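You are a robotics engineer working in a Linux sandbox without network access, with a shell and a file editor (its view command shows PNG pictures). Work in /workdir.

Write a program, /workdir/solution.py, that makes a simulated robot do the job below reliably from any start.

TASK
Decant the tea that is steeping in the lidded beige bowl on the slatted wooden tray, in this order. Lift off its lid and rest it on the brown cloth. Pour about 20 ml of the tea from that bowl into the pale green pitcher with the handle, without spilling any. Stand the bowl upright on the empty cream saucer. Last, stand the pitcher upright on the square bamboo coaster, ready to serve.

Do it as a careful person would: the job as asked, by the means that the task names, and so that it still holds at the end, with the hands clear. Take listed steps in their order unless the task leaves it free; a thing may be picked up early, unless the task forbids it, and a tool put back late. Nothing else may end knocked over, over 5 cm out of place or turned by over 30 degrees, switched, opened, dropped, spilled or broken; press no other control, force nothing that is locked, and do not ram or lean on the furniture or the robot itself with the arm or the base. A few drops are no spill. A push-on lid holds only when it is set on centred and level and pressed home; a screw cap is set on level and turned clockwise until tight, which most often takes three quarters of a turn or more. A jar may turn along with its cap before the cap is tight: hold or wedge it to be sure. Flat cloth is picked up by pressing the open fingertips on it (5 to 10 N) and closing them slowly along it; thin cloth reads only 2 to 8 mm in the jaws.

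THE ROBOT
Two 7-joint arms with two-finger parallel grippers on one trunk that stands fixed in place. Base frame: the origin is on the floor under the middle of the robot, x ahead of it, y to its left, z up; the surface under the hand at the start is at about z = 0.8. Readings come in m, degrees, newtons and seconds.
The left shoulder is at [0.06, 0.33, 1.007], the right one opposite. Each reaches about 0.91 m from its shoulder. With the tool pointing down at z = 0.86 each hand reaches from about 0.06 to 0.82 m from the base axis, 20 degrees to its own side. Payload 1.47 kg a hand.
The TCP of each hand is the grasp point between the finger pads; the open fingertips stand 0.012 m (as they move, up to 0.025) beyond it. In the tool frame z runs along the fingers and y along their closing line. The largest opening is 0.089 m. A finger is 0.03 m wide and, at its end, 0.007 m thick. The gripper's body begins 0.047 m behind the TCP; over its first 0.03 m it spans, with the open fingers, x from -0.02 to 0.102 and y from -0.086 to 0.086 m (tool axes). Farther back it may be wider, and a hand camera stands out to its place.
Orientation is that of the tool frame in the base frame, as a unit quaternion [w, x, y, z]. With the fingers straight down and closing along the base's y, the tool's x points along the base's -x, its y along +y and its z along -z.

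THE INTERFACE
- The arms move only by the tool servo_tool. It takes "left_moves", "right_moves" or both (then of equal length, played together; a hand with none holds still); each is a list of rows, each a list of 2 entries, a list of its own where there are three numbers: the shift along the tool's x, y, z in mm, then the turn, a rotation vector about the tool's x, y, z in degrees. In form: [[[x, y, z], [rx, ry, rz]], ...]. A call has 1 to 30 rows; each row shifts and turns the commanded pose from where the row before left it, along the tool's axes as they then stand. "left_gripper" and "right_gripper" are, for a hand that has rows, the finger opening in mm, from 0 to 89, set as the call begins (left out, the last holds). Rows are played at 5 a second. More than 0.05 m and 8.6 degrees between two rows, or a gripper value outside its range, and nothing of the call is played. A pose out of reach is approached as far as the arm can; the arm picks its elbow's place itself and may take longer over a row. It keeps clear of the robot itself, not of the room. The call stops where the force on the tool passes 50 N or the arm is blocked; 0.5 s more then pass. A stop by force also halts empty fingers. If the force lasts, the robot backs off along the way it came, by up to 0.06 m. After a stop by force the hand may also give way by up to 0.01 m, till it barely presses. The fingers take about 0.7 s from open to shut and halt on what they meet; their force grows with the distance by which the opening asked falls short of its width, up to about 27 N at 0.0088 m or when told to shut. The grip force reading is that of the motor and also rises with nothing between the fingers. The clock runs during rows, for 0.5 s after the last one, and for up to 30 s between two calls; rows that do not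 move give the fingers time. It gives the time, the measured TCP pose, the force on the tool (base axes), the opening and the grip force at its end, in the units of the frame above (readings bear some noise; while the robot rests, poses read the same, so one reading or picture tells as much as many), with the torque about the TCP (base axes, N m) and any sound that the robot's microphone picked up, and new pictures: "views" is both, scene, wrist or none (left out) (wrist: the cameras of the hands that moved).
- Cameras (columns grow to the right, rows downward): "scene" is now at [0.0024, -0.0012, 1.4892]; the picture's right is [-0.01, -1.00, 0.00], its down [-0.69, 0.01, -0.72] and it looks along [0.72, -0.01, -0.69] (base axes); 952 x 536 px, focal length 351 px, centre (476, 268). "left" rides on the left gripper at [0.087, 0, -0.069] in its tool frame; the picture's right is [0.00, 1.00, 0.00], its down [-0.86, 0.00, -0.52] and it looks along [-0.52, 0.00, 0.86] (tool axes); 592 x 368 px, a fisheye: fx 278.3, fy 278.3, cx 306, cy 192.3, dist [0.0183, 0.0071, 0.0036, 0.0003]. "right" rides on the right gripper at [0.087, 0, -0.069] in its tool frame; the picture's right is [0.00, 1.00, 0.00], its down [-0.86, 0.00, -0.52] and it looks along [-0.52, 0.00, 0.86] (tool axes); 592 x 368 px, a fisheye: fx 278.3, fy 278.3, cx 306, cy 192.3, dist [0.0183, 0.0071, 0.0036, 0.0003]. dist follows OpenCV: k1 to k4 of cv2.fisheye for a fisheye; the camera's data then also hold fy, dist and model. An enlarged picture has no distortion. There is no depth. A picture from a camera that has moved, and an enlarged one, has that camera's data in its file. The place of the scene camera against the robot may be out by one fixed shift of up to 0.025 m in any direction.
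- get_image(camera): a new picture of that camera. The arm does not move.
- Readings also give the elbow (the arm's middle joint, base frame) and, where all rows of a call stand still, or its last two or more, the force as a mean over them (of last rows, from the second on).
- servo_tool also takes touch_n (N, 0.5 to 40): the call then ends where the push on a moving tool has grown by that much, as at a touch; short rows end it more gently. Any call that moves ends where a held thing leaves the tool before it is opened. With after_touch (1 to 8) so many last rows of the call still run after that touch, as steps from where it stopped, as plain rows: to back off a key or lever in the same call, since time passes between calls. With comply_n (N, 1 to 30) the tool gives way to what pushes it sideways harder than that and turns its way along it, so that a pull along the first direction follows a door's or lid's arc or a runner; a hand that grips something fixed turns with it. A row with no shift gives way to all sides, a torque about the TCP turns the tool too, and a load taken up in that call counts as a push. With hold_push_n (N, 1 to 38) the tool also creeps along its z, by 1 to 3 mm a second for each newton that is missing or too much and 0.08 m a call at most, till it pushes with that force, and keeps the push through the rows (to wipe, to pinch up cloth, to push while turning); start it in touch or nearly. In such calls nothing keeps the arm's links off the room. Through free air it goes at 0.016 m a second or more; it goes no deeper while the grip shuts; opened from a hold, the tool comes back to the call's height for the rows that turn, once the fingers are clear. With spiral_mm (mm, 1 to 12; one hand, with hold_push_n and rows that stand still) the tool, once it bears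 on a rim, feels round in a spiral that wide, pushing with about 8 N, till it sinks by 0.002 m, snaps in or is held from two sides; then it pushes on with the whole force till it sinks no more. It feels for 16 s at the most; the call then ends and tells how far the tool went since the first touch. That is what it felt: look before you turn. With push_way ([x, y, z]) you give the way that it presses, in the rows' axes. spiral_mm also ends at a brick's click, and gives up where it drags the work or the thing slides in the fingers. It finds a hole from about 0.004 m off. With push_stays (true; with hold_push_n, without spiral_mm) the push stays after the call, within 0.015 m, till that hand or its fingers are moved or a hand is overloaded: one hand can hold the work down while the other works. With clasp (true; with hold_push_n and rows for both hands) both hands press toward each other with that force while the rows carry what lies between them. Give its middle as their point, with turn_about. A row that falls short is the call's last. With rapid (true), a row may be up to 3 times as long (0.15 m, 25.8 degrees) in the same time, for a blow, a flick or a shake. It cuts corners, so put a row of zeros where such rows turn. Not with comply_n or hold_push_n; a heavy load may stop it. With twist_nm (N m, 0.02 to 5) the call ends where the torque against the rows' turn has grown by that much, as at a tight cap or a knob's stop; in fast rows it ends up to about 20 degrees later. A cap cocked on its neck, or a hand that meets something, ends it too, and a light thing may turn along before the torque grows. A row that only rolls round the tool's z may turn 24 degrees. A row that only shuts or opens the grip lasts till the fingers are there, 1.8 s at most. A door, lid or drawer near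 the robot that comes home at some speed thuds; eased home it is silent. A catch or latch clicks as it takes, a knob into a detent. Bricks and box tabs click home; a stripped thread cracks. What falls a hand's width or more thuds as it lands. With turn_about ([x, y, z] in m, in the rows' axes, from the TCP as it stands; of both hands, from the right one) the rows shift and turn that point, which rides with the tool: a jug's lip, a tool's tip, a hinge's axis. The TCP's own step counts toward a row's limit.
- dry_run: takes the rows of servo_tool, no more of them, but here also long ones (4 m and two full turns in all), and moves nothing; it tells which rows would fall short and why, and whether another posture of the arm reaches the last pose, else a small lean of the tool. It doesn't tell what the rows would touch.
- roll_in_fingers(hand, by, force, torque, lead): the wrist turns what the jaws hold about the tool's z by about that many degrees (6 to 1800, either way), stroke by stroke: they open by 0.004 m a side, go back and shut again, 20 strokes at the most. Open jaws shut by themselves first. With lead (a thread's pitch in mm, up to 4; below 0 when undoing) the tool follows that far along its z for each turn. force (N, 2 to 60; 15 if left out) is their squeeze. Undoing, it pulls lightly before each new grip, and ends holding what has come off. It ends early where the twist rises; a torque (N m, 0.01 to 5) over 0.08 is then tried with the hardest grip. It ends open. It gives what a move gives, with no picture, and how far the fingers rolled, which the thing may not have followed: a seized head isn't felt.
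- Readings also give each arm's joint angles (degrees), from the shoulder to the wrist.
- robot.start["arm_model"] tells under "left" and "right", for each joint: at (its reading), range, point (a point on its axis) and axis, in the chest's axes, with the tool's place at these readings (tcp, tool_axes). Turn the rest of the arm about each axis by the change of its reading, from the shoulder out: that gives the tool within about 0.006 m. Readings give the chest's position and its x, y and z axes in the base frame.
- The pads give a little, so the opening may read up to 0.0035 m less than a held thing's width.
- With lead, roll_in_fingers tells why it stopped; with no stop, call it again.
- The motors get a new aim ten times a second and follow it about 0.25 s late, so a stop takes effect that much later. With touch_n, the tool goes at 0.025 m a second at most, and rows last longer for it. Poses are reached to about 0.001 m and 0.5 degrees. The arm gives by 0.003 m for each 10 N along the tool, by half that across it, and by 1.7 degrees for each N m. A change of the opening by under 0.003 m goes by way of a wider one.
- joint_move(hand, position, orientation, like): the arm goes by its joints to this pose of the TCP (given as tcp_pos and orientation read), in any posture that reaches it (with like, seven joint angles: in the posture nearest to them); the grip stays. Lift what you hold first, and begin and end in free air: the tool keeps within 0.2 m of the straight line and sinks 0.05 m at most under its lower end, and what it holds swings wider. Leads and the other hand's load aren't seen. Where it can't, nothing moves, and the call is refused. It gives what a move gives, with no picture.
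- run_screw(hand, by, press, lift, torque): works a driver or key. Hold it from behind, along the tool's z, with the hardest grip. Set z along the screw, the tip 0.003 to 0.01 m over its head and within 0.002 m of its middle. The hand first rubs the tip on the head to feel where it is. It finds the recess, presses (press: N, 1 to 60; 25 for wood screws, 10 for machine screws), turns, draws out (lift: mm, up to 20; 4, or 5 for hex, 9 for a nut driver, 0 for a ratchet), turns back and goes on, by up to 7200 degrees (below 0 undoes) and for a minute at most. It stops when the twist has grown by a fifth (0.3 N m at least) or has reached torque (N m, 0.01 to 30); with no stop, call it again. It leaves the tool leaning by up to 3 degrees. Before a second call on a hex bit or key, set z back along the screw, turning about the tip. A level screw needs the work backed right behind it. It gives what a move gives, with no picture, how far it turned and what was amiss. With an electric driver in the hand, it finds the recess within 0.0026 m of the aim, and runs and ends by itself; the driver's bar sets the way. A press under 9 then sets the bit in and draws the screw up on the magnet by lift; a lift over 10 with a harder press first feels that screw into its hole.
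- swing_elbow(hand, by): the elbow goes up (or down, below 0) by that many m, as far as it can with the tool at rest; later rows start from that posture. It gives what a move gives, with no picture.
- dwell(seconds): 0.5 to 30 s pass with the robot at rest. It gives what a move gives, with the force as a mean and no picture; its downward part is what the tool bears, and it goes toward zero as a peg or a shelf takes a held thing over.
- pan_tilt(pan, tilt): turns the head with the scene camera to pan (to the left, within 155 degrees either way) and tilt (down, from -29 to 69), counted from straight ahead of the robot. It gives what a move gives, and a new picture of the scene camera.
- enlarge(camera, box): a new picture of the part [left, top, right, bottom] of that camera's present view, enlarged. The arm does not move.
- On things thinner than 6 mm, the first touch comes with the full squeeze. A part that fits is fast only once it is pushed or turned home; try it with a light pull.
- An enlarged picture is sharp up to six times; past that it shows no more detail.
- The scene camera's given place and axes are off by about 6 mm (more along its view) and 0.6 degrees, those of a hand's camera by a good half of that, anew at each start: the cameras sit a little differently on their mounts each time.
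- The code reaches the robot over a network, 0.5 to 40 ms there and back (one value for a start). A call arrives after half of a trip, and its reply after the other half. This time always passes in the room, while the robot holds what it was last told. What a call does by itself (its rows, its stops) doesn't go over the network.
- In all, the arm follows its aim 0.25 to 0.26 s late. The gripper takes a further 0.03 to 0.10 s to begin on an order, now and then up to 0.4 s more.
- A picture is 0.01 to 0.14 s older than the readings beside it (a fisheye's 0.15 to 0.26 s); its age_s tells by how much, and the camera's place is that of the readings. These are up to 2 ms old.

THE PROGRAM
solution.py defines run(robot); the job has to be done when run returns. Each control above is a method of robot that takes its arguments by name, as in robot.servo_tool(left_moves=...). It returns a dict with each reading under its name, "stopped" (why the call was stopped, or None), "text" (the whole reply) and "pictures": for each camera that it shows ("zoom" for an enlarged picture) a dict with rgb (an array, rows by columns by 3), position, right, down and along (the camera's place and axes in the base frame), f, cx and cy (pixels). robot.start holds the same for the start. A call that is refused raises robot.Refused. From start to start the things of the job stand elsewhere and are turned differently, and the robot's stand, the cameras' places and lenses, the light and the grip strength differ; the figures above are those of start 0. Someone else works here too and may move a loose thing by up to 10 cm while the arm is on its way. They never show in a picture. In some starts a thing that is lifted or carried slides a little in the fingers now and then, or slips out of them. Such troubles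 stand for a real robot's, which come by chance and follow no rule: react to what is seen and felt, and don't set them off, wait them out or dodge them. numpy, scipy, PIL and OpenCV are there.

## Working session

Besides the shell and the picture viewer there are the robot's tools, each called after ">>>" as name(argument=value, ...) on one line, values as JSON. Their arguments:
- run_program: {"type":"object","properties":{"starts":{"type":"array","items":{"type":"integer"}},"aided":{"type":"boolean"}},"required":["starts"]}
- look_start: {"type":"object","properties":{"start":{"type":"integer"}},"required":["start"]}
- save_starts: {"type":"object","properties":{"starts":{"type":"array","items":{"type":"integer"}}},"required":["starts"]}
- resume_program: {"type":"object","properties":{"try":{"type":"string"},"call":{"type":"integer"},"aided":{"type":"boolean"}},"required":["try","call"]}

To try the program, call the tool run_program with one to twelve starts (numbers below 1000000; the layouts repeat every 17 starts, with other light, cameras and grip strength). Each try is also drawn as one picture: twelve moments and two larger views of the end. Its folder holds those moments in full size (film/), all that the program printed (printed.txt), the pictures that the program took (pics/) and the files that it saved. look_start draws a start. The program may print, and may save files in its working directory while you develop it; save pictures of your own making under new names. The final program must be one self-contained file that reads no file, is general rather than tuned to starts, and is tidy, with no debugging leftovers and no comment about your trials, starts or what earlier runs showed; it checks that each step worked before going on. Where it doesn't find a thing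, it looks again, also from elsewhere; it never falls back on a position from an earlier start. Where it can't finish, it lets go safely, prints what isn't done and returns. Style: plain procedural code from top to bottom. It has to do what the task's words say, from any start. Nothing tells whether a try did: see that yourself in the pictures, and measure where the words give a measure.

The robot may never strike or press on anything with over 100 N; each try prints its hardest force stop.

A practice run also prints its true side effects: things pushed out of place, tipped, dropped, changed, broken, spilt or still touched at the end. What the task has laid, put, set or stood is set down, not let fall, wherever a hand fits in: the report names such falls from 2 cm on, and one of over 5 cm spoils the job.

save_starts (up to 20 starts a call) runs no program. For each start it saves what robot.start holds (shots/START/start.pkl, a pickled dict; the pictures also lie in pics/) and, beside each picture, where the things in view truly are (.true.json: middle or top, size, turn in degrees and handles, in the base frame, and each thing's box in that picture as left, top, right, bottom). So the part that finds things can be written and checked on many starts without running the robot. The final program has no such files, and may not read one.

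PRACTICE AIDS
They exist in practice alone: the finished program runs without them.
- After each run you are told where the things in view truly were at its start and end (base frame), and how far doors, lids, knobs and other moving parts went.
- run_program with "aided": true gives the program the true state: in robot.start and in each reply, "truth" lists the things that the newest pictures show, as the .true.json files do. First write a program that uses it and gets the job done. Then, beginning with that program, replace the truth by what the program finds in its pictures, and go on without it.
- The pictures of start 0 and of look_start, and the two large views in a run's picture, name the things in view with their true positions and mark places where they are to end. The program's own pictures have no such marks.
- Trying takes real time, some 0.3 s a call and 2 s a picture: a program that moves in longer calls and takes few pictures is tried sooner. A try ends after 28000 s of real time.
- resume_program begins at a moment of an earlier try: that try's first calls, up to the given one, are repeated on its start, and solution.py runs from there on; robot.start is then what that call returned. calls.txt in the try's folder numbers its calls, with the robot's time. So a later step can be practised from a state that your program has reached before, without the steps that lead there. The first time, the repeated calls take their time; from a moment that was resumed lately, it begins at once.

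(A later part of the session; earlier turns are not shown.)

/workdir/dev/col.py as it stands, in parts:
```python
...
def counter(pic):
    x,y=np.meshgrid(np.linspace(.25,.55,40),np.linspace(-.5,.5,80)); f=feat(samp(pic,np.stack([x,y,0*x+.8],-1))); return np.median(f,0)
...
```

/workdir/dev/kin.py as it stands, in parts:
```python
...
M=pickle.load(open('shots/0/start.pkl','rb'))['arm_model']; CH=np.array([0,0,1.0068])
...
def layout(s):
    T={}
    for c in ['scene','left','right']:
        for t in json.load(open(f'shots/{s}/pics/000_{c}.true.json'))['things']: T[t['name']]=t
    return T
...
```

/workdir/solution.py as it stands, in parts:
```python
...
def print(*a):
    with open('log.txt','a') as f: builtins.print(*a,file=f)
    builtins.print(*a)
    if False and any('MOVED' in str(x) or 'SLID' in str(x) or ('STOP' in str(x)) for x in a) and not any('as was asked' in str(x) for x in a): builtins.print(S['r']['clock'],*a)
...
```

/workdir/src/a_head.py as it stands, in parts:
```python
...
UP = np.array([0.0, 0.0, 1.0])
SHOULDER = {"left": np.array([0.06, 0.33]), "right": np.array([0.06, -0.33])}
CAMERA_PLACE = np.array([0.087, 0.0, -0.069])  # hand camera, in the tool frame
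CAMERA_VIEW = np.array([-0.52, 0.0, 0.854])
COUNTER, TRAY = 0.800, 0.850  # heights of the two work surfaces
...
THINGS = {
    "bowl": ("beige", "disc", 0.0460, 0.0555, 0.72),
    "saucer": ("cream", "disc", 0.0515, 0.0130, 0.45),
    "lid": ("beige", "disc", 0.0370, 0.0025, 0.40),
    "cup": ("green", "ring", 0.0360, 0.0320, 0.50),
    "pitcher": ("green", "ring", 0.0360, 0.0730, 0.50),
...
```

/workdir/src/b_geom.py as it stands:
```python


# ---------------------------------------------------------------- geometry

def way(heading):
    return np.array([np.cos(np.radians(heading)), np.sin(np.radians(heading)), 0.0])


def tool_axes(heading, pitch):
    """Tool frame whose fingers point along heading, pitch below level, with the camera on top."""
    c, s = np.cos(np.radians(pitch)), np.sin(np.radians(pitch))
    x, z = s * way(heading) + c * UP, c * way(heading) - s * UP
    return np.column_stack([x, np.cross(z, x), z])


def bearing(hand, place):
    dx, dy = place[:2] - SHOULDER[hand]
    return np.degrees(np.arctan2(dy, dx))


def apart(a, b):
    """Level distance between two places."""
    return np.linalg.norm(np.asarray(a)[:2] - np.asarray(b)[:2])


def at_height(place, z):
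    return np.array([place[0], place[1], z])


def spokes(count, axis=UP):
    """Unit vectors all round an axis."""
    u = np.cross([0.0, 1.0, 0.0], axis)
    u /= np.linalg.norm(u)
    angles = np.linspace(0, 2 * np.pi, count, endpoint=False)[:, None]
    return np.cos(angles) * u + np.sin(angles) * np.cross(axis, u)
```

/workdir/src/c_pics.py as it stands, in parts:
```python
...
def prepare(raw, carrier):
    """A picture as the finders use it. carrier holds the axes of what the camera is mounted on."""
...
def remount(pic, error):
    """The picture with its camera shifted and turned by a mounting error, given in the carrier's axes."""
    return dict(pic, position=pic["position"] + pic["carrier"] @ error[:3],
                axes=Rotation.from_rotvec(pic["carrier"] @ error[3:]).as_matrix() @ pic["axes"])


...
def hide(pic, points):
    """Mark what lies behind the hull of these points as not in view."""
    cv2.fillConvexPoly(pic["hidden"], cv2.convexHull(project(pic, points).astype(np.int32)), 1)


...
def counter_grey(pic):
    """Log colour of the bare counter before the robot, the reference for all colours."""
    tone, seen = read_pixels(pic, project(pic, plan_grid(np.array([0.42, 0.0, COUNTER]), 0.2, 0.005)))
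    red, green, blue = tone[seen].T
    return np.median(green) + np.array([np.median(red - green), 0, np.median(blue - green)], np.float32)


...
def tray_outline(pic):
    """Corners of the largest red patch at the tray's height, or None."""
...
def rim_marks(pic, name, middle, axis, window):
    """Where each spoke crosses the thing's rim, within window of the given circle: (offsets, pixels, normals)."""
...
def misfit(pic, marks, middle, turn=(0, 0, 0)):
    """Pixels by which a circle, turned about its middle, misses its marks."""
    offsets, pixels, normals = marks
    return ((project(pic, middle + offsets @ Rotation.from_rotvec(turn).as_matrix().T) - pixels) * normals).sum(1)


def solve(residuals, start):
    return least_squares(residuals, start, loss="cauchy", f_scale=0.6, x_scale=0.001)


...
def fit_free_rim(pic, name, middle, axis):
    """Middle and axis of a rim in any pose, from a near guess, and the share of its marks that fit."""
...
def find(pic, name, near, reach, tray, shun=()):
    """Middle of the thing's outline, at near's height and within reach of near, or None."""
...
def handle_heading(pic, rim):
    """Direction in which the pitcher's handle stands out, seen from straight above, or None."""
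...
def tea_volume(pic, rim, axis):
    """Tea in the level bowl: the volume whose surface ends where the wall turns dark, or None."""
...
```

```bash
cd /workdir && sed -i "/DBG\['c'\]=contrast/d" src/c_pics.py && python3 - <<'E'
s=open('src/b_geom.py').read()
s=s.replace('''def bearing(''','''def thing_axes(heading, tilt=0.0):
    """Forward, left and up of a thing that faces heading and is tipped forward by tilt."""
    return Rotation.from_euler("ZY", [heading, tilt], degrees=True).as_matrix()


def view_pose(target, heading, pitch, distance):
    """Tool pose from which the hand's camera looks straight at target."""
    axes = tool_axes(heading, pitch)
    return target - axes @ (CAMERA_PLACE + distance * CAMERA_VIEW), axes


def carrying(load, place, heading, tilt=0.0, point=(0, 0, 0)):
    """Tool pose that brings a point of the load (in its own axes, from its foot) to place."""
    frame = thing_axes(heading, tilt)
    axes = frame @ load["axes"].T
    return place - frame @ point - axes @ load["foot"], axes


def bearing(''')
open('src/b_geom.py','w').write(s)
E
cat >> src/a_head.py <<'E'
# Openings of the fingers in mm: on the way in, the steps of shutting, on letting go.
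GRIPS = {"lid": (42, (10,), 45), "bowl": (89, (71, 63), 85), "pitcher": (89, (62,), 89)}

WANTED_ML = 20.0
POUR_TILT, POUR_LEFT_ML, POUR_ML_PER_DEGREE = 53.3, 15.0, 1.3  # what stays in the tipped bowl
LIP = np.array([0.046, 0.0, 0.0555])  # pouring lip, from the bowl's foot
WELL = 0.004  # floor of the saucer and of the coaster, over what they stand on
CARRY = TRAY + 0.087  # height of a load's foot that clears the cups and the pitcher
E
cat > src/d_arm.py <<'E'


# ---------------------------------------------------------------- moving

def pose(job, hand):
    w, x, y, z = job["now"][hand + "_orientation"]
    return np.array(job["now"][hand + "_tcp_pos"]), Rotation.from_quat([x, y, z, w]).as_matrix()


def turn_between(axes, other):
    return Rotation.from_matrix(axes.T @ other).as_rotvec(degrees=True)


def play(job, hand, poses, **options):
    """Lead the hand through these poses. True if the touch asked for ended the way."""
    rows, (place, axes) = [], pose(job, hand)
    for next_place, next_axes in poses:
        rows.append([(axes.T @ (next_place - place) * 1000).tolist(), turn_between(axes, next_axes).tolist()])
        place, axes = next_place, next_axes
    for first in range(0, len(rows), 30):
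        job["now"] = job["robot"].servo_tool(**{hand + "_moves": rows[first:first + 30]}, **options)
        check_load(job, hand)
        if job["now"]["stopped"] and "touch_n" in options:
            return True
        if job["now"]["stopped"]:
            raise RuntimeError(job["now"]["stopped"])
    reached, reached_axes = pose(job, hand)
    if np.linalg.norm(reached - place) > 0.006 or np.linalg.norm(turn_between(reached_axes, axes)) > 2.5:
        raise RuntimeError(f"the {hand} hand fell short of its aim")
    return False


def move(job, hand, place, axes, speed=0.13, spin=30, **options):
    """Straight, eased move that ends at rest."""
    start, start_axes = pose(job, hand)
    turn = turn_between(start_axes, axes)
    count = int(np.ceil(5 * max(np.linalg.norm(place - start) / speed, np.linalg.norm(turn) / spin, 0.2)))
    shares = np.cumsum([1 / 3, 2 / 3] + [1] * (count - 1) + [2 / 3, 1 / 3, 0]) / (count + 1)
    return play(job, hand, [(start + k * (place - start),
                             start_axes @ Rotation.from_rotvec(k * turn, degrees=True).as_matrix())
                            for k in shares], **options)


def shift(job, hand, by, **options):
    place, axes = pose(job, hand)
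    return move(job, hand, place + by, axes, **options)


def travel(job, hand, place, axes):
    """Take the empty hand by its joints to a pose in free air, with the elbow up."""
    side = 1 if hand == "right" else -1
    x, y, z, w = Rotation.from_matrix(axes).as_quat().tolist()
    job["now"] = job["robot"].joint_move(hand=hand, position=place.tolist(), orientation=[w, x, y, z],
                                         like=[side * float(bearing(hand, place)), 0, 0, 110, 0, 40, 0])
    if job["now"]["stopped"]:
        raise RuntimeError(job["now"]["stopped"])


def rise(job, hand):
    """Lift the empty hand clear of everything on the counter."""
    short = 1.03 - pose(job, hand)[0][2]
    if short > 0.01:
        shift(job, hand, short * UP)


def park(job, hand):
    rise(job, hand)
    travel(job, hand, np.array([0.47, 1.15 * SHOULDER[hand][1], 1.22]), tool_axes(0, 45))


def handier(places, nearest, farthest):
    """The right hand if all places lie in this range from its shoulder, else the hand that fits better."""
    def margin(hand):
        distances = [apart(place, SHOULDER[hand]) for place in places]
        return min(min(distances) - nearest, farthest - max(distances), 0)
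    return max(("right", "left"), key=margin)


# ---------------------------------------------------------------- holding

def set_fingers(job, hand, opening):
    play(job, hand, [pose(job, hand)] * 3, **{hand + "_gripper": opening})


def check_load(job, hand):
    """Notice when the fingers have shut because their load is gone."""
    load = job["load"][hand]
    if load and job["now"][hand + "_width"] * 1000 < GRIPS[load["name"]][1][-1] + 2:
        job["load"][hand] = None
        place, axes = pose(job, hand)
        foot = place + axes @ load["foot"]
        on_tray = cv2.pointPolygonTest(job["tray"], foot[:2].tolist(), False) > 0
        job["place"][load["name"]] = at_height(foot, (TRAY if on_tray else COUNTER) + THINGS[load["name"]][3])
        raise RuntimeError(f"the {load['name']} is not in the fingers")


def take(job, hand, name, foot, heading, place, axes):
    """Feel the way in to the given tool pose and shut the fingers on the thing that stands at foot."""
    opening, shutting, _ = GRIPS[name]
    if move(job, hand, place, axes, speed=0.02, touch_n=3, **{hand + "_gripper": opening}):
        raise RuntimeError(f"the fingers met something on their way to the {name}")
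    for opening in shutting:
        set_fingers(job, hand, opening)
    place, axes = pose(job, hand)
    job["load"][hand] = {"name": name, "foot": axes.T @ (foot - place), "axes": axes.T @ thing_axes(heading),
                         "home": (foot, heading)}
    check_load(job, hand)


def set_down(job, hand, foot, heading):
    """Lower the load till it stands at foot, let go and draw the fingers back."""
    load = job["load"][hand]
    move(job, hand, *carrying(load, foot + 0.025 * UP, heading), speed=0.06)
    if load["name"] == "bowl":
        picture(job, hand)
    above = 0.008 if load["name"] == "bowl" else 0.020
    move(job, hand, *carrying(load, foot + above * UP, heading), speed=0.03)
    touched = move(job, hand, *carrying(load, foot - 0.008 * UP, heading), speed=0.006, touch_n=1.5)
    if not touched:
        raise RuntimeError(f"the {load['name']} found nothing to stand on")
    job["load"][hand] = None
    job["place"][load["name"]] = foot + THINGS[load["name"]][3] * UP
    draw_back(job, hand, GRIPS[load["name"]][2])


def draw_back(job, hand, opening):
    set_fingers(job, hand, opening)
    shift(job, hand, -0.07 * pose(job, hand)[1][:, 2], speed=0.05)


def let_go(job):
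    """Stand what is held back where it was taken from, and take both hands out of the way."""
    for hand, load in job["load"].items():
        place, axes = pose(job, hand)
        if load:
            forward = axes @ load["axes"][:, 0]
            foot, heading = load["home"]
            move(job, hand, *carrying(load, at_height(place + axes @ load["foot"], CARRY),
                                      np.degrees(np.arctan2(forward[1], forward[0]))), speed=0.05)
            move(job, hand, *carrying(load, at_height(foot, CARRY), heading))
            set_down(job, hand, foot, heading)
        elif place[2] < 1.0:
            draw_back(job, hand, 89)
        park(job, hand)


# ---------------------------------------------------------------- looking

def picture(job, camera, box=None):
    """A new picture, with the camera's mounting error taken out and the hand and its load masked."""
    if box:
        raw = job["robot"].enlarge(camera=camera, box=box)["pictures"]["zoom"]
    else:
        raw = job["robot"].get_image(camera=camera)["pictures"][camera]
    place, axes = (None, np.eye(3)) if camera == "scene" else pose(job, camera)
    pic = remount(prepare(raw, axes), job["mount"][camera])
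    if camera not in job["grey"]:
        job["grey"][camera] = counter_grey(pic)
    pic["tone"] -= job["grey"][camera]
    if camera == "scene":
        return pic
    load = job["load"][camera]
    if load:
        radius, height = THINGS[load["name"]][2:4]
        if load["name"] == "bowl":
            pic["bowl in view"] = follow_bowl(pic, load, place, axes)
        foot, up = place + axes @ load["foot"], axes @ load["axes"][:, 2]
        hide(pic, np.vstack([foot + k * height * up + (radius + 0.005) * spokes(24, up) for k in (0.3, 1)]))
    half = job["now"][camera + "_width"] / 2
    finger = np.array([[x, half + y, z] for x in (-0.017, 0.017)
                       for y, z in ((0, 0.022), (0.012, 0.022), (0, -0.047), (0.04, -0.047))])
    for side in (-1, 1):
        hide(pic, place + finger * [1, side, 1] @ axes.T)
    return pic


def follow_bowl(pic, load, place, axes):
    """Update how the bowl sits in the fingers from its rim; False if the rim can't be made out."""
    up = axes @ load["axes"][:, 2]
    rim = place + axes @ load["foot"] + LIP[2] * up
    for guess in (0, 0, 0), (0.008, 0, 0), (0, 0, 0.008), (-0.008, 0, 0), (0, 0, -0.008):
        middle, axis, share = fit_free_rim(pic, "bowl", rim + axes @ guess, up)
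        if share > 0.6:
            up = axes.T @ axis
            forward = np.cross(up, [0, 1, 0]) / np.hypot(up[0], up[2])
            load["axes"] = np.column_stack([forward, np.cross(up, forward), up])
            load["foot"] = axes.T @ (middle - place) - LIP[2] * up
            return True
    return False


def search(job, names):
    """Find things with the head's camera, turning it this way and that until all are seen."""
    missing = list(names)
    for pan, tilt in (0, 52), (-25, 50), (25, 50), (0, 38):
        if not np.allclose(job["now"]["head pan, tilt"], (pan, tilt), atol=1):
            job["now"] = job["robot"].pan_tilt(pan=pan, tilt=tilt)
        pic = picture(job, "scene")
        if job["tray"] is None:
            job["tray"] = tray_outline(pic)
        for name in missing.copy() if job["tray"] is not None else ():
            first_height = (TRAY if name in ("bowl", "saucer") else COUNTER) + THINGS[name][3]
            height = job["place"][name][2] if name in job["place"] else first_height
            found = find(pic, name, np.array([0.5, 0.0, height]), 0.7, job["tray"])
            if found is not None:
                job["place"][name] = found
                missing.remove(name)
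        if not missing:
            return
    raise RuntimeError("can't see the " + " or the ".join(missing))


def sight(job, hand, name, view, tolerance=0.015):
    """Take up the pose view(place of the thing) and look, until it is seen where it was expected."""
    for _ in range(6):
        expected = job["place"][name]
        move(job, hand, *view(expected))
        pic = picture(job, hand)
        found = find(pic, name, expected, 0.13, job["tray"])
        if found is None:
            search(job, [name])
            continue
        job["place"][name] = found
        if apart(found, expected) < tolerance:
            return pic
    raise RuntimeError(f"can't get a steady view of the {name}")


def go_over(job, hand, name):
    """Bring the empty hand over a thing and look straight down on it."""
    def view(place):
        return view_pose(place, bearing(hand, place), 58, 0.25)
    rise(job, hand)
    travel(job, hand, *view(job["place"][name]))
    return sight(job, hand, name, view)


def calibrate(job, hand):
    """Work out how the hand's camera sits on its mount from three views of the bowl's rim."""
    go_over(job, hand, "bowl")
    side, views = 1 if hand == "right" else -1, []
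    for turn, pitch in (50, 30), (10, 65), (-35, 45):
        pic = sight(job, hand, "bowl", lambda rim: view_pose(rim, bearing(hand, rim) + side * turn, pitch, 0.21))
        views.append((pic, rim_marks(pic, "bowl", job["place"]["bowl"], UP, 0.002)))
    rim = job["place"]["bowl"]

    def residuals(x):
        misses = [misfit(remount(pic, x[:6]), marks, rim + [*x[6:], 0]) for pic, marks in views]
        return np.concatenate(misses + [x[:3] / 0.008, x[3:6] / 0.015])

    fit = solve(residuals, least_squares(residuals, np.zeros(8), loss="soft_l1", x_scale=0.001).x)
    if np.median(abs(fit.fun)) > 0.8 or np.linalg.norm(fit.x[:3]) > 0.012:
        raise RuntimeError("the views of the bowl disagree")
    job["mount"][hand], job["place"]["bowl"] = fit.x[:6], rim + [*fit.x[6:], 0]
E
cat > src/e_steps.py <<'E'


# ---------------------------------------------------------------- the steps

def look_round(job):
    """Find everything, and bring the head's camera into line with the right hand's."""
    for hand in SHOULDER:
        park(job, hand)
        picture(job, hand)
    search(job, ["bowl", "saucer", "cloth", "pitcher", "coaster"])
    seen_by_head = job["place"]["bowl"]
    calibrate(job, "right")
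    error = job["place"]["bowl"] - seen_by_head
    if np.linalg.norm(error) < 0.06:
        job["mount"]["scene"][:3] += error
        job["tray"] += error[:2].astype(np.float32)
        for name in "saucer", "cloth", "pitcher", "coaster":
            job["place"][name] = job["place"][name] + error


def rest_lid(job):
    hand = handier([job["place"]["bowl"], job["place"]["cloth"]], 0.3, 0.81)
    if hand == "left":
        park(job, "right")
    if not job["mount"][hand].any():
        calibrate(job, hand)
    if pose(job, hand)[0][2] > 1.15:
        go_over(job, hand, "bowl")
    sight(job, hand, "bowl", lambda rim: (rim + 0.09 * UP, tool_axes(bearing(hand, rim), 55)))
    foot = job["place"]["bowl"] - 0.0075 * UP
    heading = bearing(hand, foot)
    take(job, hand, "lid", foot, heading, foot + 0.044 * UP + 0.002 * way(heading), tool_axes(heading, 55))
    shift(job, hand, (CARRY - foot[2]) * UP, speed=0.05)

    def view(cloth):
        return carrying(job["load"][hand], at_height(cloth - 0.09 * way(bearing(hand, cloth)), CARRY),
                        bearing(hand, cloth))
    sight(job, hand, "cloth", view, 0.03)
    cloth = job["place"]["cloth"]
    heading = bearing(hand, cloth)
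    spot = cloth - np.clip(apart(cloth, SHOULDER[hand]) - 0.80, 0, 0.035) * way(heading)
    set_down(job, hand, spot, heading)

    sight(job, hand, "lid", lambda lid: view_pose(lid, heading, 50, 0.24))
    if apart(job["place"]["lid"], cloth) > 0.05:
        raise RuntimeError("the lid is not on the cloth")
    if hand == "left":
        park(job, hand)


def bowl_grip(foot, heading):
    """Tool pose that cradles the bowl low on its flaring wall."""
    return foot + 0.029 * UP - 0.013 * way(heading), tool_axes(heading, 24)


def free_heading(job, pic):
    """Heading from which the open fingers best clear the cups and the saucer beside the bowl."""
    foot = job["place"]["bowl"] - LIP[2] * UP
    neighbours = []
    for name in "cup", "cup", "saucer":
        found = find(pic, name, at_height(foot, TRAY + THINGS[name][3]), 0.16, job["tray"],
                     [place for place, _ in neighbours])
        if found is not None:
            neighbours.append((found, THINGS[name][2] + 0.001))
            job["place"][name] = found
    fingers = np.array([[x, y, z] for x in (-0.015, 0, 0.015) for y in (-0.0515, 0.0515)
                        for z in np.linspace(-0.045, 0.012, 20)])
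    easiest = bearing("right", foot) + 55

    def merit(heading):
        place, axes = bowl_grip(foot, heading)
        points = place + fingers @ axes.T
        gaps = [np.hypot(np.maximum(np.linalg.norm((points - rim)[:, :2], axis=1) - radius, 0),
                         np.maximum(points[:, 2] - rim[2], 0)).min() for rim, radius in neighbours]
        return min(gaps + [0.008]) - 0.00005 * abs(heading - easiest)
    return max(easiest + np.arange(-90, 32, 2), key=merit)


def lift_bowl(job):
    heading = free_heading(job, go_over(job, "right", "bowl"))

    def before(rim, up=0.0):
        place, axes = bowl_grip(rim - LIP[2] * UP, heading)
        return place - 0.075 * axes[:, 2] + up * UP, axes
    rim = job["place"]["bowl"]
    move(job, "right", *before(rim, 0.06))
    sight(job, "right", "bowl", before)
    if apart(job["place"]["bowl"], rim) > 0.008:
        raise RuntimeError("the bowl has been moved")
    foot = job["place"]["bowl"] - LIP[2] * UP
    take(job, "right", "bowl", foot, heading, *bowl_grip(foot, heading))
    shift(job, "right", (CARRY - foot[2]) * UP, speed=0.05)
    picture(job, "right")


def measure_tea(job):
    load = job["load"]["right"]
    for _ in range(2):
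        pic = picture(job, "right", [166, 100, 446, 368])
        place, axes = pose(job, "right")
        up = axes @ load["axes"][:, 2]
        volume = tea_volume(pic, place + axes @ load["foot"] + LIP[2] * up, up) if pic["bowl in view"] else None
        if volume is not None:
            return volume
        shift(job, "right", 0.02 * UP)
    raise RuntimeError("can't make out the level of the tea")


def pouring_pose(job, rim, tilt, short=0.008, above=None):
    """Tool pose with the bowl tipped and its lip short of the pitcher's middle, above its rim."""
    heading = bearing("right", rim) + np.interp(apart(rim, SHOULDER["right"]), (0.25, 0.45, 0.7), (95, 62, 40))
    above = above or np.interp(tilt, (32, 45, 53), (0.045, 0.028, 0.022))
    return carrying(job["load"]["right"], rim - short * way(heading) + above * UP, heading, tilt, LIP)


def tip_bowl(job, steepest):
    """Tip the bowl over the pitcher in stages, watching how it sits; returns the tilt that it reached."""
    rim, tilt = job["place"]["pitcher"], 32.0
    for stage, rests in (steepest - 9, 0), (steepest - 3, 0), (steepest, 12):
        tilts = [*np.linspace(tilt, stage, int(abs(stage - tilt)) + 2)[1:]] + [stage] * (rests + 1)
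        play(job, "right", [pouring_pose(job, rim, t) for t in tilts])
        picture(job, "right")
        tilt = np.degrees(np.arccos(pose(job, "right")[1][2] @ job["load"]["right"]["axes"][:, 2]))
    play(job, "right", [pouring_pose(job, rim, t) for t in [*np.linspace(tilt, 32, 9)[1:], 32, 32, 32]])
    return tilt


def pour_tea(job):
    def level_beside():
        move(job, "right", *pouring_pose(job, job["place"]["pitcher"], 0, 0.085, 0.12), spin=20)
        play(job, "right", [pose(job, "right")] * 4)
        return measure_tea(job)

    lift_bowl(job)
    left = level_beside()
    keep = job.setdefault("tea at first", left) - WANTED_ML
    tilt = POUR_TILT - (keep - POUR_LEFT_ML) / POUR_ML_PER_DEGREE
    for _ in range(4):
        if left < keep + 1.75:
            break
        sight(job, "right", "pitcher", lambda rim: pouring_pose(job, rim, 26, 0.085, 0.075))
        sight(job, "right", "pitcher", lambda rim: pouring_pose(job, rim, 32), 0.005)
        reached = tip_bowl(job, tilt)
        left = level_beside()
        tilt = reached + min((left - keep) / POUR_ML_PER_DEGREE, 8)
    print(f"Poured {job['tea at first'] - left:.0f} ml.")
    if abs(left - keep) > 5:
        raise RuntimeError(f"that is not about {WANTED_ML:.0f} ml")


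def stand_bowl(job):
    if not job["load"]["right"]:
        lift_bowl(job)

    def over(saucer, short=0.0, tilt=0.0):
        heading = bearing("right", saucer) + 50
        return carrying(job["load"]["right"], at_height(saucer - short * way(heading), CARRY), heading, tilt)
    move(job, "right", *over(job["place"]["saucer"], 0.14))
    sight(job, "right", "saucer", lambda saucer: over(saucer, 0.14, 30))
    saucer = job["place"]["saucer"]
    heading = bearing("right", saucer) + 50
    move(job, "right", *over(saucer), speed=0.1)
    set_down(job, "right", at_height(saucer, TRAY + WELL), heading)

    shift(job, "right", 0.07 * UP)
    pic = sight(job, "right", "bowl", lambda rim: view_pose(rim, heading - 15, 45, 0.22))
    upright = fit_free_rim(pic, "bowl", job["place"]["bowl"], UP)[1][2] > np.cos(np.radians(8))
    if apart(job["place"]["bowl"], saucer) > 0.008 or not upright:
        raise RuntimeError("the bowl does not sit in the saucer")


def stand_pitcher(job):
    hand = handier([job["place"]["pitcher"], job["place"]["coaster"]], 0.19, 0.68)
    if hand == "left":
        park(job, "right")
    handle = handle_heading(go_over(job, hand, "pitcher"), job["place"]["pitcher"])
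    if handle is None:
        raise RuntimeError("can't see the pitcher's handle")
    rim = job["place"]["pitcher"]
    offset = (handle - bearing(hand, rim) + 90) % 180 - 90
    heading = bearing(hand, rim) + offset
    axes = tool_axes(heading, 90)
    move(job, hand, rim + 0.08 * UP, axes, **{hand + "_gripper": 89})
    sight(job, hand, "pitcher", lambda seen: (seen + 0.04 * UP, axes))
    if apart(job["place"]["pitcher"], rim) > 0.012:
        raise RuntimeError("the pitcher has been moved")
    rim = job["place"]["pitcher"]
    take(job, hand, "pitcher", rim - THINGS["pitcher"][3] * UP, heading, rim - 0.013 * UP, axes)
    shift(job, hand, 0.035 * UP, speed=0.05)

    # A handle that points ahead is turned aside, away from the tray.
    offset = np.copysign(75, offset) if way(handle) @ way(heading) > 0 else 0
    sight(job, hand, "coaster", lambda coaster: carrying(job["load"][hand], coaster + 0.045 * UP,
                                                         bearing(hand, coaster) + offset), 0.01)
    coaster = job["place"]["coaster"]
    set_down(job, hand, at_height(coaster, COUNTER + WELL), bearing(hand, coaster) + offset)

    axes = pose(job, hand)[1]
    sight(job, hand, "pitcher", lambda seen: (seen + 0.09 * UP, axes))
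    if apart(job["place"]["pitcher"], coaster) > 0.012:
        raise RuntimeError("the pitcher is not in the middle of the coaster")
    park(job, hand)


def attempt(job, action):
    """Carry out an action; False, with the reason printed, if it failed."""
    try:
        action(job)
        return True
    except (RuntimeError, job["robot"].Refused) as trouble:
        print(f"{action.__name__}: {trouble}")
        return False


def run(robot):
    job = {"robot": robot, "now": robot.start, "place": {}, "tray": None, "grey": {},
           "mount": {camera: np.zeros(6) for camera in ("scene", "left", "right")},
           "load": {"right": None, "left": None}}
    steps = [(look_round, "finding the things"), (rest_lid, "lid on the cloth"),
             (pour_tea, "tea in the pitcher"), (stand_bowl, "bowl on the saucer"),
             (stand_pitcher, "pitcher on the coaster")]
    for index, (step, _) in enumerate(steps):
        for _ in range(4):
            if attempt(job, step):
                break
            attempt(job, let_go) or attempt(job, let_go)
        else:
            print("Not done: " + ", ".join(what for _, what in steps[index:]) + ".")
            return
    print("The tea is decanted and ready to serve.")
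E
cat > dev/build.sh <<'E'
#!/bin/bash
# build.sh [log]
cd /workdir; cat src/a_head.py src/b_geom.py src/c_pics.py src/d_arm.py src/e_steps.py > dev/prog.py
if [ "$1" = log ]; then cat dev/prog.py dev/wrap.py > solution.py; elif [ "$1" = final ]; then cp dev/prog.py solution.py; fi
E
chmod +x dev/build.sh; dev/build.sh; wc -l dev/prog.py; python3 -c "
import pickle; print(pickle.load(open('shots/0/start.pkl','rb'))['head pan, tilt'])"
```

```text
807 dev/prog.py
[-0.7, 43.9]
```

```bash
cd /workdir && cat > dev/mock.py <<'E'
import sys; sys.path.insert(0,'dev')
import kin
from kin import M,CH,layout,Rot
exec(open('dev/prog.py').read())
np.set_printoptions(precision=0,suppress=True,linewidth=200)
RG=np.array(M['right']['range'])
def rod(a,t):
    K=np.array([[0,-a[2],a[1]],[a[2],0,-a[0]],[-a[1],a[0],0]]); return np.eye(3)+np.sin(t)*K+(1-np.cos(t))*K@K
MM={h:(np.array(M[h]['axis'])/np.linalg.norm(M[h]['axis'],axis=1,keepdims=True),np.array(M[h]['point']),np.array(M[h]['at']),np.array(M[h]['tcp']),np.array(M[h]['tool_axes']).T) for h in SHOULDER}
def jac(h,q):
    A,P,at,tcp,ta=MM[h]; R=np.eye(3); t=np.zeros(3); ax=[]; pt=[]
    for i in range(7):
        ax.append(R@A[i]); pt.append(R@P[i]+t); Ri=rod(A[i],np.radians(q[i]-at[i])); t=t+R@(P[i]-Ri@P[i]); R=R@Ri
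    p=R@tcp+t; ax=np.array(ax); pt=np.array(pt)
    return p+CH,R@ta,np.vstack([np.cross(ax,p-pt).T,ax.T]),pt+CH
def step(h,q,p,R,n=2,like=None):
    for _ in range(n):
        a,b,J,_=jac(h,q); e=np.r_[p-a,Rot.from_matrix(R@b.T).as_rotvec()]; Ji=J.T@np.linalg.inv(J@J.T+1e-6*np.eye(6))
        d=np.degrees(Ji@e)
        if like is not None: d=d+0.3*(np.eye(7)-Ji@J)@(like-q); d*=min(1,15/max(abs(d).max(),1e-9))
        q=q+d
    return q
class Mock:
    class Refused(Exception): pass
    def __init__(s,world,show):
        s.q={h:np.array(M[h]['at'],float) for h in SHOULDER}; s.w={h:0.089 for h in SHOULDER}; s.world=world; s.show=show; s.lo=np.full(7,999.); s.hi=-s.lo; s.jump=0; s.clock=0; s.elb=9; s.start=s.read()
    def read(s,stopped=None):
        r={'stopped':stopped,'head pan, tilt':[0,52]}
        for h in SHOULDER:
            p,R,_,pts=jac(h,s.q[h]); x,y,z,w=Rot.from_matrix(R).as_quat(); r[h+'_tcp_pos']=p; r[h+'_orientation']=[w,x,y,z]; r[h+'_width']=s.w[h]
        return r
    def servo_tool(s,**k):
        h='left' if 'left_moves' in k else 'right'; p,R,_,_=jac(h,s.q[h]); s.clock+=0.5+0.2*len(k[h+'_moves'])
        if h+'_gripper' in k: g=k[h+'_gripper']; s.w[h]={10:0.0205,71:0.074,63:0.074,62:0.075}.get(g,g/1000)
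        for d,r in k[h+'_moves']:
            assert np.linalg.norm(d)<=50 and np.linalg.norm(r)<=8.6
            for _ in range(2):
                p=p+R@d/2000; R=R@Rot.from_rotvec(np.array(r)/2,degrees=True).as_matrix(); q=step(h,s.q[h],p,R); s.jump=max(s.jump,2*abs(q-s.q[h]).max()); s.q[h]=q
                s.lo=np.minimum(s.lo,q); s.hi=np.maximum(s.hi,q); s.elb=min(s.elb,jac(h,q)[3][3][2])
        if s.show: print('%-12s'%[f.name for f in __import__('traceback').extract_stack()[3:]][-4:],h[0],p*1000,s.q[h])
        return s.read('touch' if k.get('touch_n')==1.5 else None)
    def joint_move(s,hand,position,orientation,like):
        w,x,y,z=orientation; s.q[hand]=step(hand,np.array(like,float),np.array(position),Rot.from_quat([x,y,z,w]).as_matrix(),60,np.array(like,float)); s.clock+=3
        if s.show: print('JM',hand,np.array(position)*1000,s.q[hand])
        return s.read()
def picture(job,camera,box=None): return {'bowl in view':True,'job':job}
def tray_outline(pic): return np.float32([[.55,-.3],[.85,-.3],[.85,.1],[.55,.1]])
def find(pic,name,near,reach,tray,shun=()):
    W=pic['job']['robot'].world
    if name=='cup': return at_height(W['bowl']+[-0.039,0.065],near[2]) if not len(shun) else None
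    if name in pic['job']['place'] and name!='saucer': return pic['job']['place'][name].copy()
    return at_height(W[name],near[2])
def rim_marks(*a): return None
def remount(p,e): return p
def misfit(*a): return np.zeros(5)
def solve(r,x):
    class F: x=np.ones(8)*1e-9; fun=np.zeros(3)
    return F
def fit_free_rim(pic,n,m,a): return m,a,1
def handle_heading(pic,rim): return pic['job']['robot'].world['handle']
def tea_volume(pic,*a): pic['job']['n']=pic['job'].get('n',0)+1; return 35 if pic['job']['n']==1 else 15
_print=print
def go(W,show=False,tag=''):
    global print
    out=[]; print=(lambda *a:out.append(' '.join(map(str,a)))) if not show else _print
    r=Mock(W,show); run(r); print=_print
    bad=(r.lo<RG[:,0]+8).any() or (r.hi>RG[:,1]-8).any() or r.jump>20 or len(out)>2
    print(tag,'BAD' if bad else '   ',r.lo,r.hi,'jump %.0f elbow %.2f t %.0f'%(r.jump,r.elb,r.clock),out[:1] if len(out)>2 else '')
def world(s):
    T=layout(s); W={n:np.array(T[k]['centre'][:2]) for n,k in {'bowl':'gaiwan bowl','saucer':'gaiwan saucer','pitcher':'tea pitcher','coaster':'bamboo coaster','cloth':'tea cloth'}.items()}
    W['handle']=T['tea pitcher']['yaw']; W['pitcher']=W['pitcher']-0.0135*way(W['handle'])[:2]; return W
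if __name__=='__main__':
    if sys.argv[1]=='all':
        for s in range(17): go(world(s),tag='%2d'%s)
    elif sys.argv[1]=='moved':
        rng=np.random.default_rng(int(sys.argv[2]))
        for i in range(int(sys.argv[3])):
            s=i%17; W=world(s); W['handle']=rng.uniform(0,360)
            for n in('pitcher','coaster','cloth'):
                W[n]=W[n]+0.1*way(rng.uniform(0,360))[:2]
                if n!='cloth': W[n][0]=np.clip(W[n][0],0.235,0.5)
            go(W,tag='%2d p %.2f %5.2f c %.2f %5.2f cl %.2f %.2f'%(s,*W['pitcher'],*W['coaster'],*W['cloth']))
    else: go(world(int(sys.argv[1])),True)
E
time python3 dev/mock.py all
```

```text
 0     [  -6.  -36.  -31.   72.  -57.   12. -138.] [ 61.  54.  19. 153.  88.  89.  87.] jump 16 elbow 1.14 t 166 
 1 BAD [  -8.  -58.  -15.   72.  -57.   12. -133.] [ 53.  54.  14. 175.  87.  88.  87.] jump 16 elbow 1.14 t 167 
 2 BAD [  -7.  -52.  -40.   72.  -57.   12. -142.] [ 82.  54.  24. 161.  88.  98.  87.] jump 16 elbow 1.14 t 216 ['Poured 20 ml.']
 3 BAD [  -7.  -22.  -27.   72.  -57.   12. -134.] [ 55.  54.  17. 143.  88.  81.  87.] jump 16 elbow 1.14 t 343 ['Poured 20 ml.']
 4     [  -9.  -17.  -22.   86.  -58.    8. -133.] [ 65.  46.  21. 142.  90.  78.  88.] jump 16 elbow 1.17 t 169 
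 5 BAD [ -21.  -56.  -24.   72.  -57.   12. -141.] [ 45.  54.  11. 175.  89.  95.  87.] jump 16 elbow 1.14 t 165 
 6 BAD [ -23.  -61.  -31.   73.  -52.  -13. -144.] [ 68.  53.  35. 169.  80. 101.  83.] jump 48 elbow 1.14 t 188 
 7     [  -7.  -31.  -16.   72.  -57.   12. -136.] [ 67.  54.  26. 150.  88.  86.  87.] jump 16 elbow 1.14 t 167 
 8     [ -26.  -45.  -23.   73.  -51.   12. -140.] [ 45.  53.  39. 158.  74.  93.  86.] jump 15 elbow 1.14 t 169 
 9     [ -44.  -58.  -48.   73.  -51.   12. -144.] [ 40.  53.  21. 164.  75. 100.  82.] jump 15 elbow 1.14 t 169 
10 BAD [  -9.  -24.  -25.   86.  -58.    8. -135.] [ 55.  46.  17. 145.  90.  82.  88.] jump 16 elbow 1.17 t 340 ['Poured 20 ml.']
11     [  -8.  -39.  -16.   72.  -57.   12. -137.] [ 45.  54.  12. 163.  88.  88.  87.] jump 16 elbow 1.14 t 164 
12 BAD [  -9.  -25.  -30.   86.  -58.    8. -133.] [ 70.  46.  19. 144.  90.  78.  88.] jump 16 elbow 1.17 t 363 ['Poured 20 ml.']
13 BAD [ -18.  -59.  -31.   66.  -55.  -14. -145.] [ 70.  45.  41. 169.  89. 101.  86.] jump 40 elbow 1.18 t 187 
14     [  -8.  -39.  -19.   86.  -58.    8. -138.] [ 56.  46.  18. 162.  90.  90.  88.] jump 16 elbow 1.17 t 166 
15     [  -7.  -35.  -16.   72.  -57.   12. -135.] [ 52.  54.  20. 159.  88.  84.  87.] jump 16 elbow 1.14 t 166 
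16     [  -9.  -26.  -15.   72.  -57.   12. -133.] [ 61.  54.  17. 151.  87.  75.  87.] jump 16 elbow 1.14 t 168 
real	1m8.880s
user	1m7.356s
sys	0m0.208s
```

```bash
cd /workdir && sed -i "s/out\[:1\] if len/[o for o in out if ':' in o][:1] if len/" dev/mock.py && python3 dev/mock.py 3 | cut -c1-170 | tail -62 | head -30; python3 dev/mock.py 6 | cut -c1-170 | head -40
```

```text
['shift', 'move', 'play', 'servo_tool'] r [404.  43. 895.] [ 53.  12.  -6. 115.   2.  54. -43.]
['sight', 'move', 'play', 'servo_tool'] r [ 461. -312.  912.] [ 30. -10. -27. 136.  -6.  53.   4.]
stand_pitcher: the right hand fell short of its aim
['let_go', 'move', 'play', 'servo_tool'] r [ 461. -312.  997.] [ 30. -16. -25. 127.  -7.  68.   6.]
['let_go', 'move', 'play', 'servo_tool'] r [396.  42. 997.] [ 55.   5.  -7. 106.   1.  69. -42.]
let_go: the right hand fell short of its aim
['let_go', 'move', 'play', 'servo_tool'] r [396.  42. 997.] [ 55.   5.  -7. 106.   1.  69. -42.]
['let_go', 'move', 'play', 'servo_tool'] r [404.  43. 997.] [ 55.   6.  -8. 104.   1.  69. -42.]
['set_down', 'move', 'play', 'servo_tool'] r [404.  43. 885.] [ 54.  13.  -8. 116.   2.  52. -43.]
['set_down', 'move', 'play', 'servo_tool'] r [404.  43. 880.] [ 54.  13.  -7. 116.   2.  51. -43.]
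['set_down', 'move', 'play', 'servo_tool'] r [404.  43. 852.] [ 54.  16.  -7. 118.   3.  47. -44.]
['draw_back', 'set_fingers', 'play', 'servo_tool'] r [404.  43. 852.] [ 54.  16.  -7. 118.   3.  47. -44.]
['shift', 'move', 'play', 'servo_tool'] r [404.  43. 922.] [ 55.  10.  -8. 113.   2.  58. -43.]
['shift', 'move', 'play', 'servo_tool'] r [ 404.   43. 1030.] [ 55.   6.  -8. 100.   1.  75. -42.]
JM right [ 470. -380. 1220.] [ -3. -42.  -4. 131.   3.  46.  -9.]
JM left [ 470.  380. 1220.] [ -3. -42.  -5. 131.   3.  46.  -9.]
JM right [ 377.   14. 1018.] [ 47. -22.   0. 143.  -0.  27.   0.]
['sight', 'move', 'play', 'servo_tool'] r [ 377.   14. 1018.] [ 47. -22.   0. 143.  -0.  27.   0.]
['stand_pitcher', 'move', 'play', 'servo_tool'] r [403.  43. 953.] [ 53.   8.  -6. 110.   1.  62. -42.]
['sight', 'move', 'play', 'servo_tool'] r [404.  43. 913.] [ 53.  10.  -6. 113.   1.  56. -43.]
['take', 'move', 'play', 'servo_tool'] r [404.  43. 860.] [ 53.  15.  -6. 117.   2.  48. -43.]
['take', 'set_fingers', 'play', 'servo_tool'] r [404.  43. 860.] [ 53.  15.  -6. 117.   2.  48. -43.]
['shift', 'move', 'play', 'servo_tool'] r [404.  43. 895.] [ 53.  12.  -6. 115.   2.  54. -43.]
['sight', 'move', 'play', 'servo_tool'] r [ 461. -312.  912.] [ 30. -10. -27. 136.  -6.  53.   4.]
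stand_pitcher: the right hand fell short of its aim
['let_go', 'move', 'play', 'servo_tool'] r [ 461. -312.  997.] [ 30. -16. -25. 127.  -7.  68.   6.]
['let_go', 'move', 'play', 'servo_tool'] r [396.  42. 997.] [ 55.   5.  -7. 106.   1.  69. -42.]
let_go: the right hand fell short of its aim
['let_go', 'move', 'play', 'servo_tool'] r [396.  42. 997.] [ 55.   5.  -7. 106.   1.  69. -42.]
['let_go', 'move', 'play', 'servo_tool'] r [404.  43. 997.] [ 55.   6.  -8. 104.   1.  69. -42.]
JM left [ 470.  380. 1220.] [ -3. -42.  -5. 131.   3.  46.  -9.]
JM right [ 470. -380. 1220.] [ -3. -42.  -4. 131.   3.  46.  -9.]
JM right [ 637.  -91. 1051.] [ 22.   7.   0. 108.  -0.  33.   0.]
['sight', 'move', 'play', 'servo_tool'] r [ 637.  -91. 1051.] [ 22.   7.   0. 108.  -0.  33.   0.]
['sight', 'move', 'play', 'servo_tool'] r [ 650. -156.  979.] [  -4.   18.    5.  107.   72.   58. -116.]
['sight', 'move', 'play', 'servo_tool'] r [ 653.  -90. 1014.] [ 25.  15.  -5. 100.   9.  42. -17.]
['sight', 'move', 'play', 'servo_tool'] r [614. -62. 999.] [ 53.  10. -21. 113. -52.  34.  83.]
['shift', 'move', 'play', 'servo_tool'] r [ 614.  -62. 1030.] [ 53.   8. -21. 111. -49.  38.  79.]
JM right [ 470. -380. 1220.] [ -3. -42.  -4. 131.   3.  46.  -9.]
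JM left [ 641.  -54. 1051.] [33. 21.  0. 89. -0. 38. -0.]
['sight', 'move', 'play', 'servo_tool'] l [ 641.  -54. 1051.] [33. 21.  0. 89. -0. 38. -0.]
['sight', 'move', 'play', 'servo_tool'] l [666.   7. 979.] [ -11.   35.   35.   92.   53.   47. -103.]
['sight', 'move', 'play', 'servo_tool'] l [ 656.  -58. 1014.] [ 30.  30.   2.  78.   5.  48. -14.]
['sight', 'move', 'play', 'servo_tool'] l [612. -78. 999.] [ 68.  25. -31.  98. -35.  32.  71.]
['sight', 'move', 'play', 'servo_tool'] l [674. -77. 995.] [31. 30.  3. 86. -2. 29.  2.]
['take', 'move', 'play', 'servo_tool'] l [676. -77. 942.] [31. 33.  2. 90. -3. 22.  2.]
['take', 'set_fingers', 'play', 'servo_tool'] l [676. -77. 942.] [31. 33.  2. 90. -3. 22.  2.]
['shift', 'move', 'play', 'servo_tool'] l [676. -77. 981.] [31. 31.  3. 87. -3. 27.  2.]
['sight', 'move', 'play', 'servo_tool'] l [472. 371. 981.] [ 10. -33. -19. 158. -25.  20.  18.]
['set_down', 'move', 'play', 'servo_tool'] l [565. 382. 873.] [  9.   5.  -8. 145.  36.  -6. -30.]
['set_down', 'move', 'play', 'servo_tool'] l [565. 382. 868.] [  2.   6.  -1. 145.  41.  -7. -34.]
['set_down', 'move', 'play', 'servo_tool'] l [565. 382. 840.] [-23.  12.  26. 145.  41. -13. -36.]
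['draw_back', 'set_fingers', 'play', 'servo_tool'] l [565. 382. 840.] [-23.  12.  26. 145.  41. -13. -36.]
['shift', 'move', 'play', 'servo_tool'] l [525. 378. 897.] [-16.  -7.  14. 154.  19.  -2. -15.]
['sight', 'move', 'play', 'servo_tool'] l [505. 376. 935.] [-10. -17.   9. 160.  23.  -3. -18.]
['shift', 'move', 'play', 'servo_tool'] l [ 505.  376. 1030.] [-18. -31.  14. 152.  18.  19. -13.]
JM left [ 470.  380. 1220.] [ -3. -42.  -5. 131.   3.  46.  -9.]
JM right [ 637.  -91. 1051.] [ 22.   7.   0. 108.  -0.  33.   0.]
['sight', 'move', 'play', 'servo_tool'] r [ 637.  -91. 1051.] [ 22.   7.   0. 108.  -0.  33.   0.]
['lift_bowl', 'move', 'play', 'servo_tool'] r [ 658. -154.  969.] [  -7.   25.    7.  103.   74.   65. -122.]
['sight', 'move', 'play', 'servo_tool'] r [ 656. -156.  910.] [  -7.   30.    7.  104.   76.   63. -128.]
['take', 'move', 'play', 'servo_tool'] r [671. -89. 879.] [  -2.   37.   10.   99.   80.   56. -129.]
['take', 'set_fingers', 'play', 'servo_tool'] r [671. -89. 879.] [  -2.   37.   10.   99.   80.   56. -129.]
['take', 'set_fingers', 'play', 'servo_tool'] r [671. -89. 879.] [  -2.   37.   10.   99.   80.   56. -129.]
['shift', 'move', 'play', 'servo_tool'] r [671. -89. 966.] [  -2.   28.    9.   99.   76.   59. -119.]
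['level_beside', 'move', 'play', 'servo_tool'] r [ 373. -167.  966.] [ -10.    9.    8.  122.   43.  101. -144.]
['pour_tea', 'level_beside', 'play', 'servo_tool'] r [ 373. -167.  966.] [ -10.    9.    8.  122.   43.  101. -144.]
['sight', 'move', 'play', 'servo_tool'] r [ 375. -167.  950.] [  -6.   -6.   12.  130.   34.   82. -136.]
['sight', 'move', 'play', 'servo_tool'] r [ 326. -107.  926.] [   0.  -14.   19.  141.   38.   71. -130.]
['pour_tea', 'tip_bowl', 'play', 'servo_tool'] r [ 324. -104.  924.] [   2.  -20.   25.  143.   32.   65. -121.]
```

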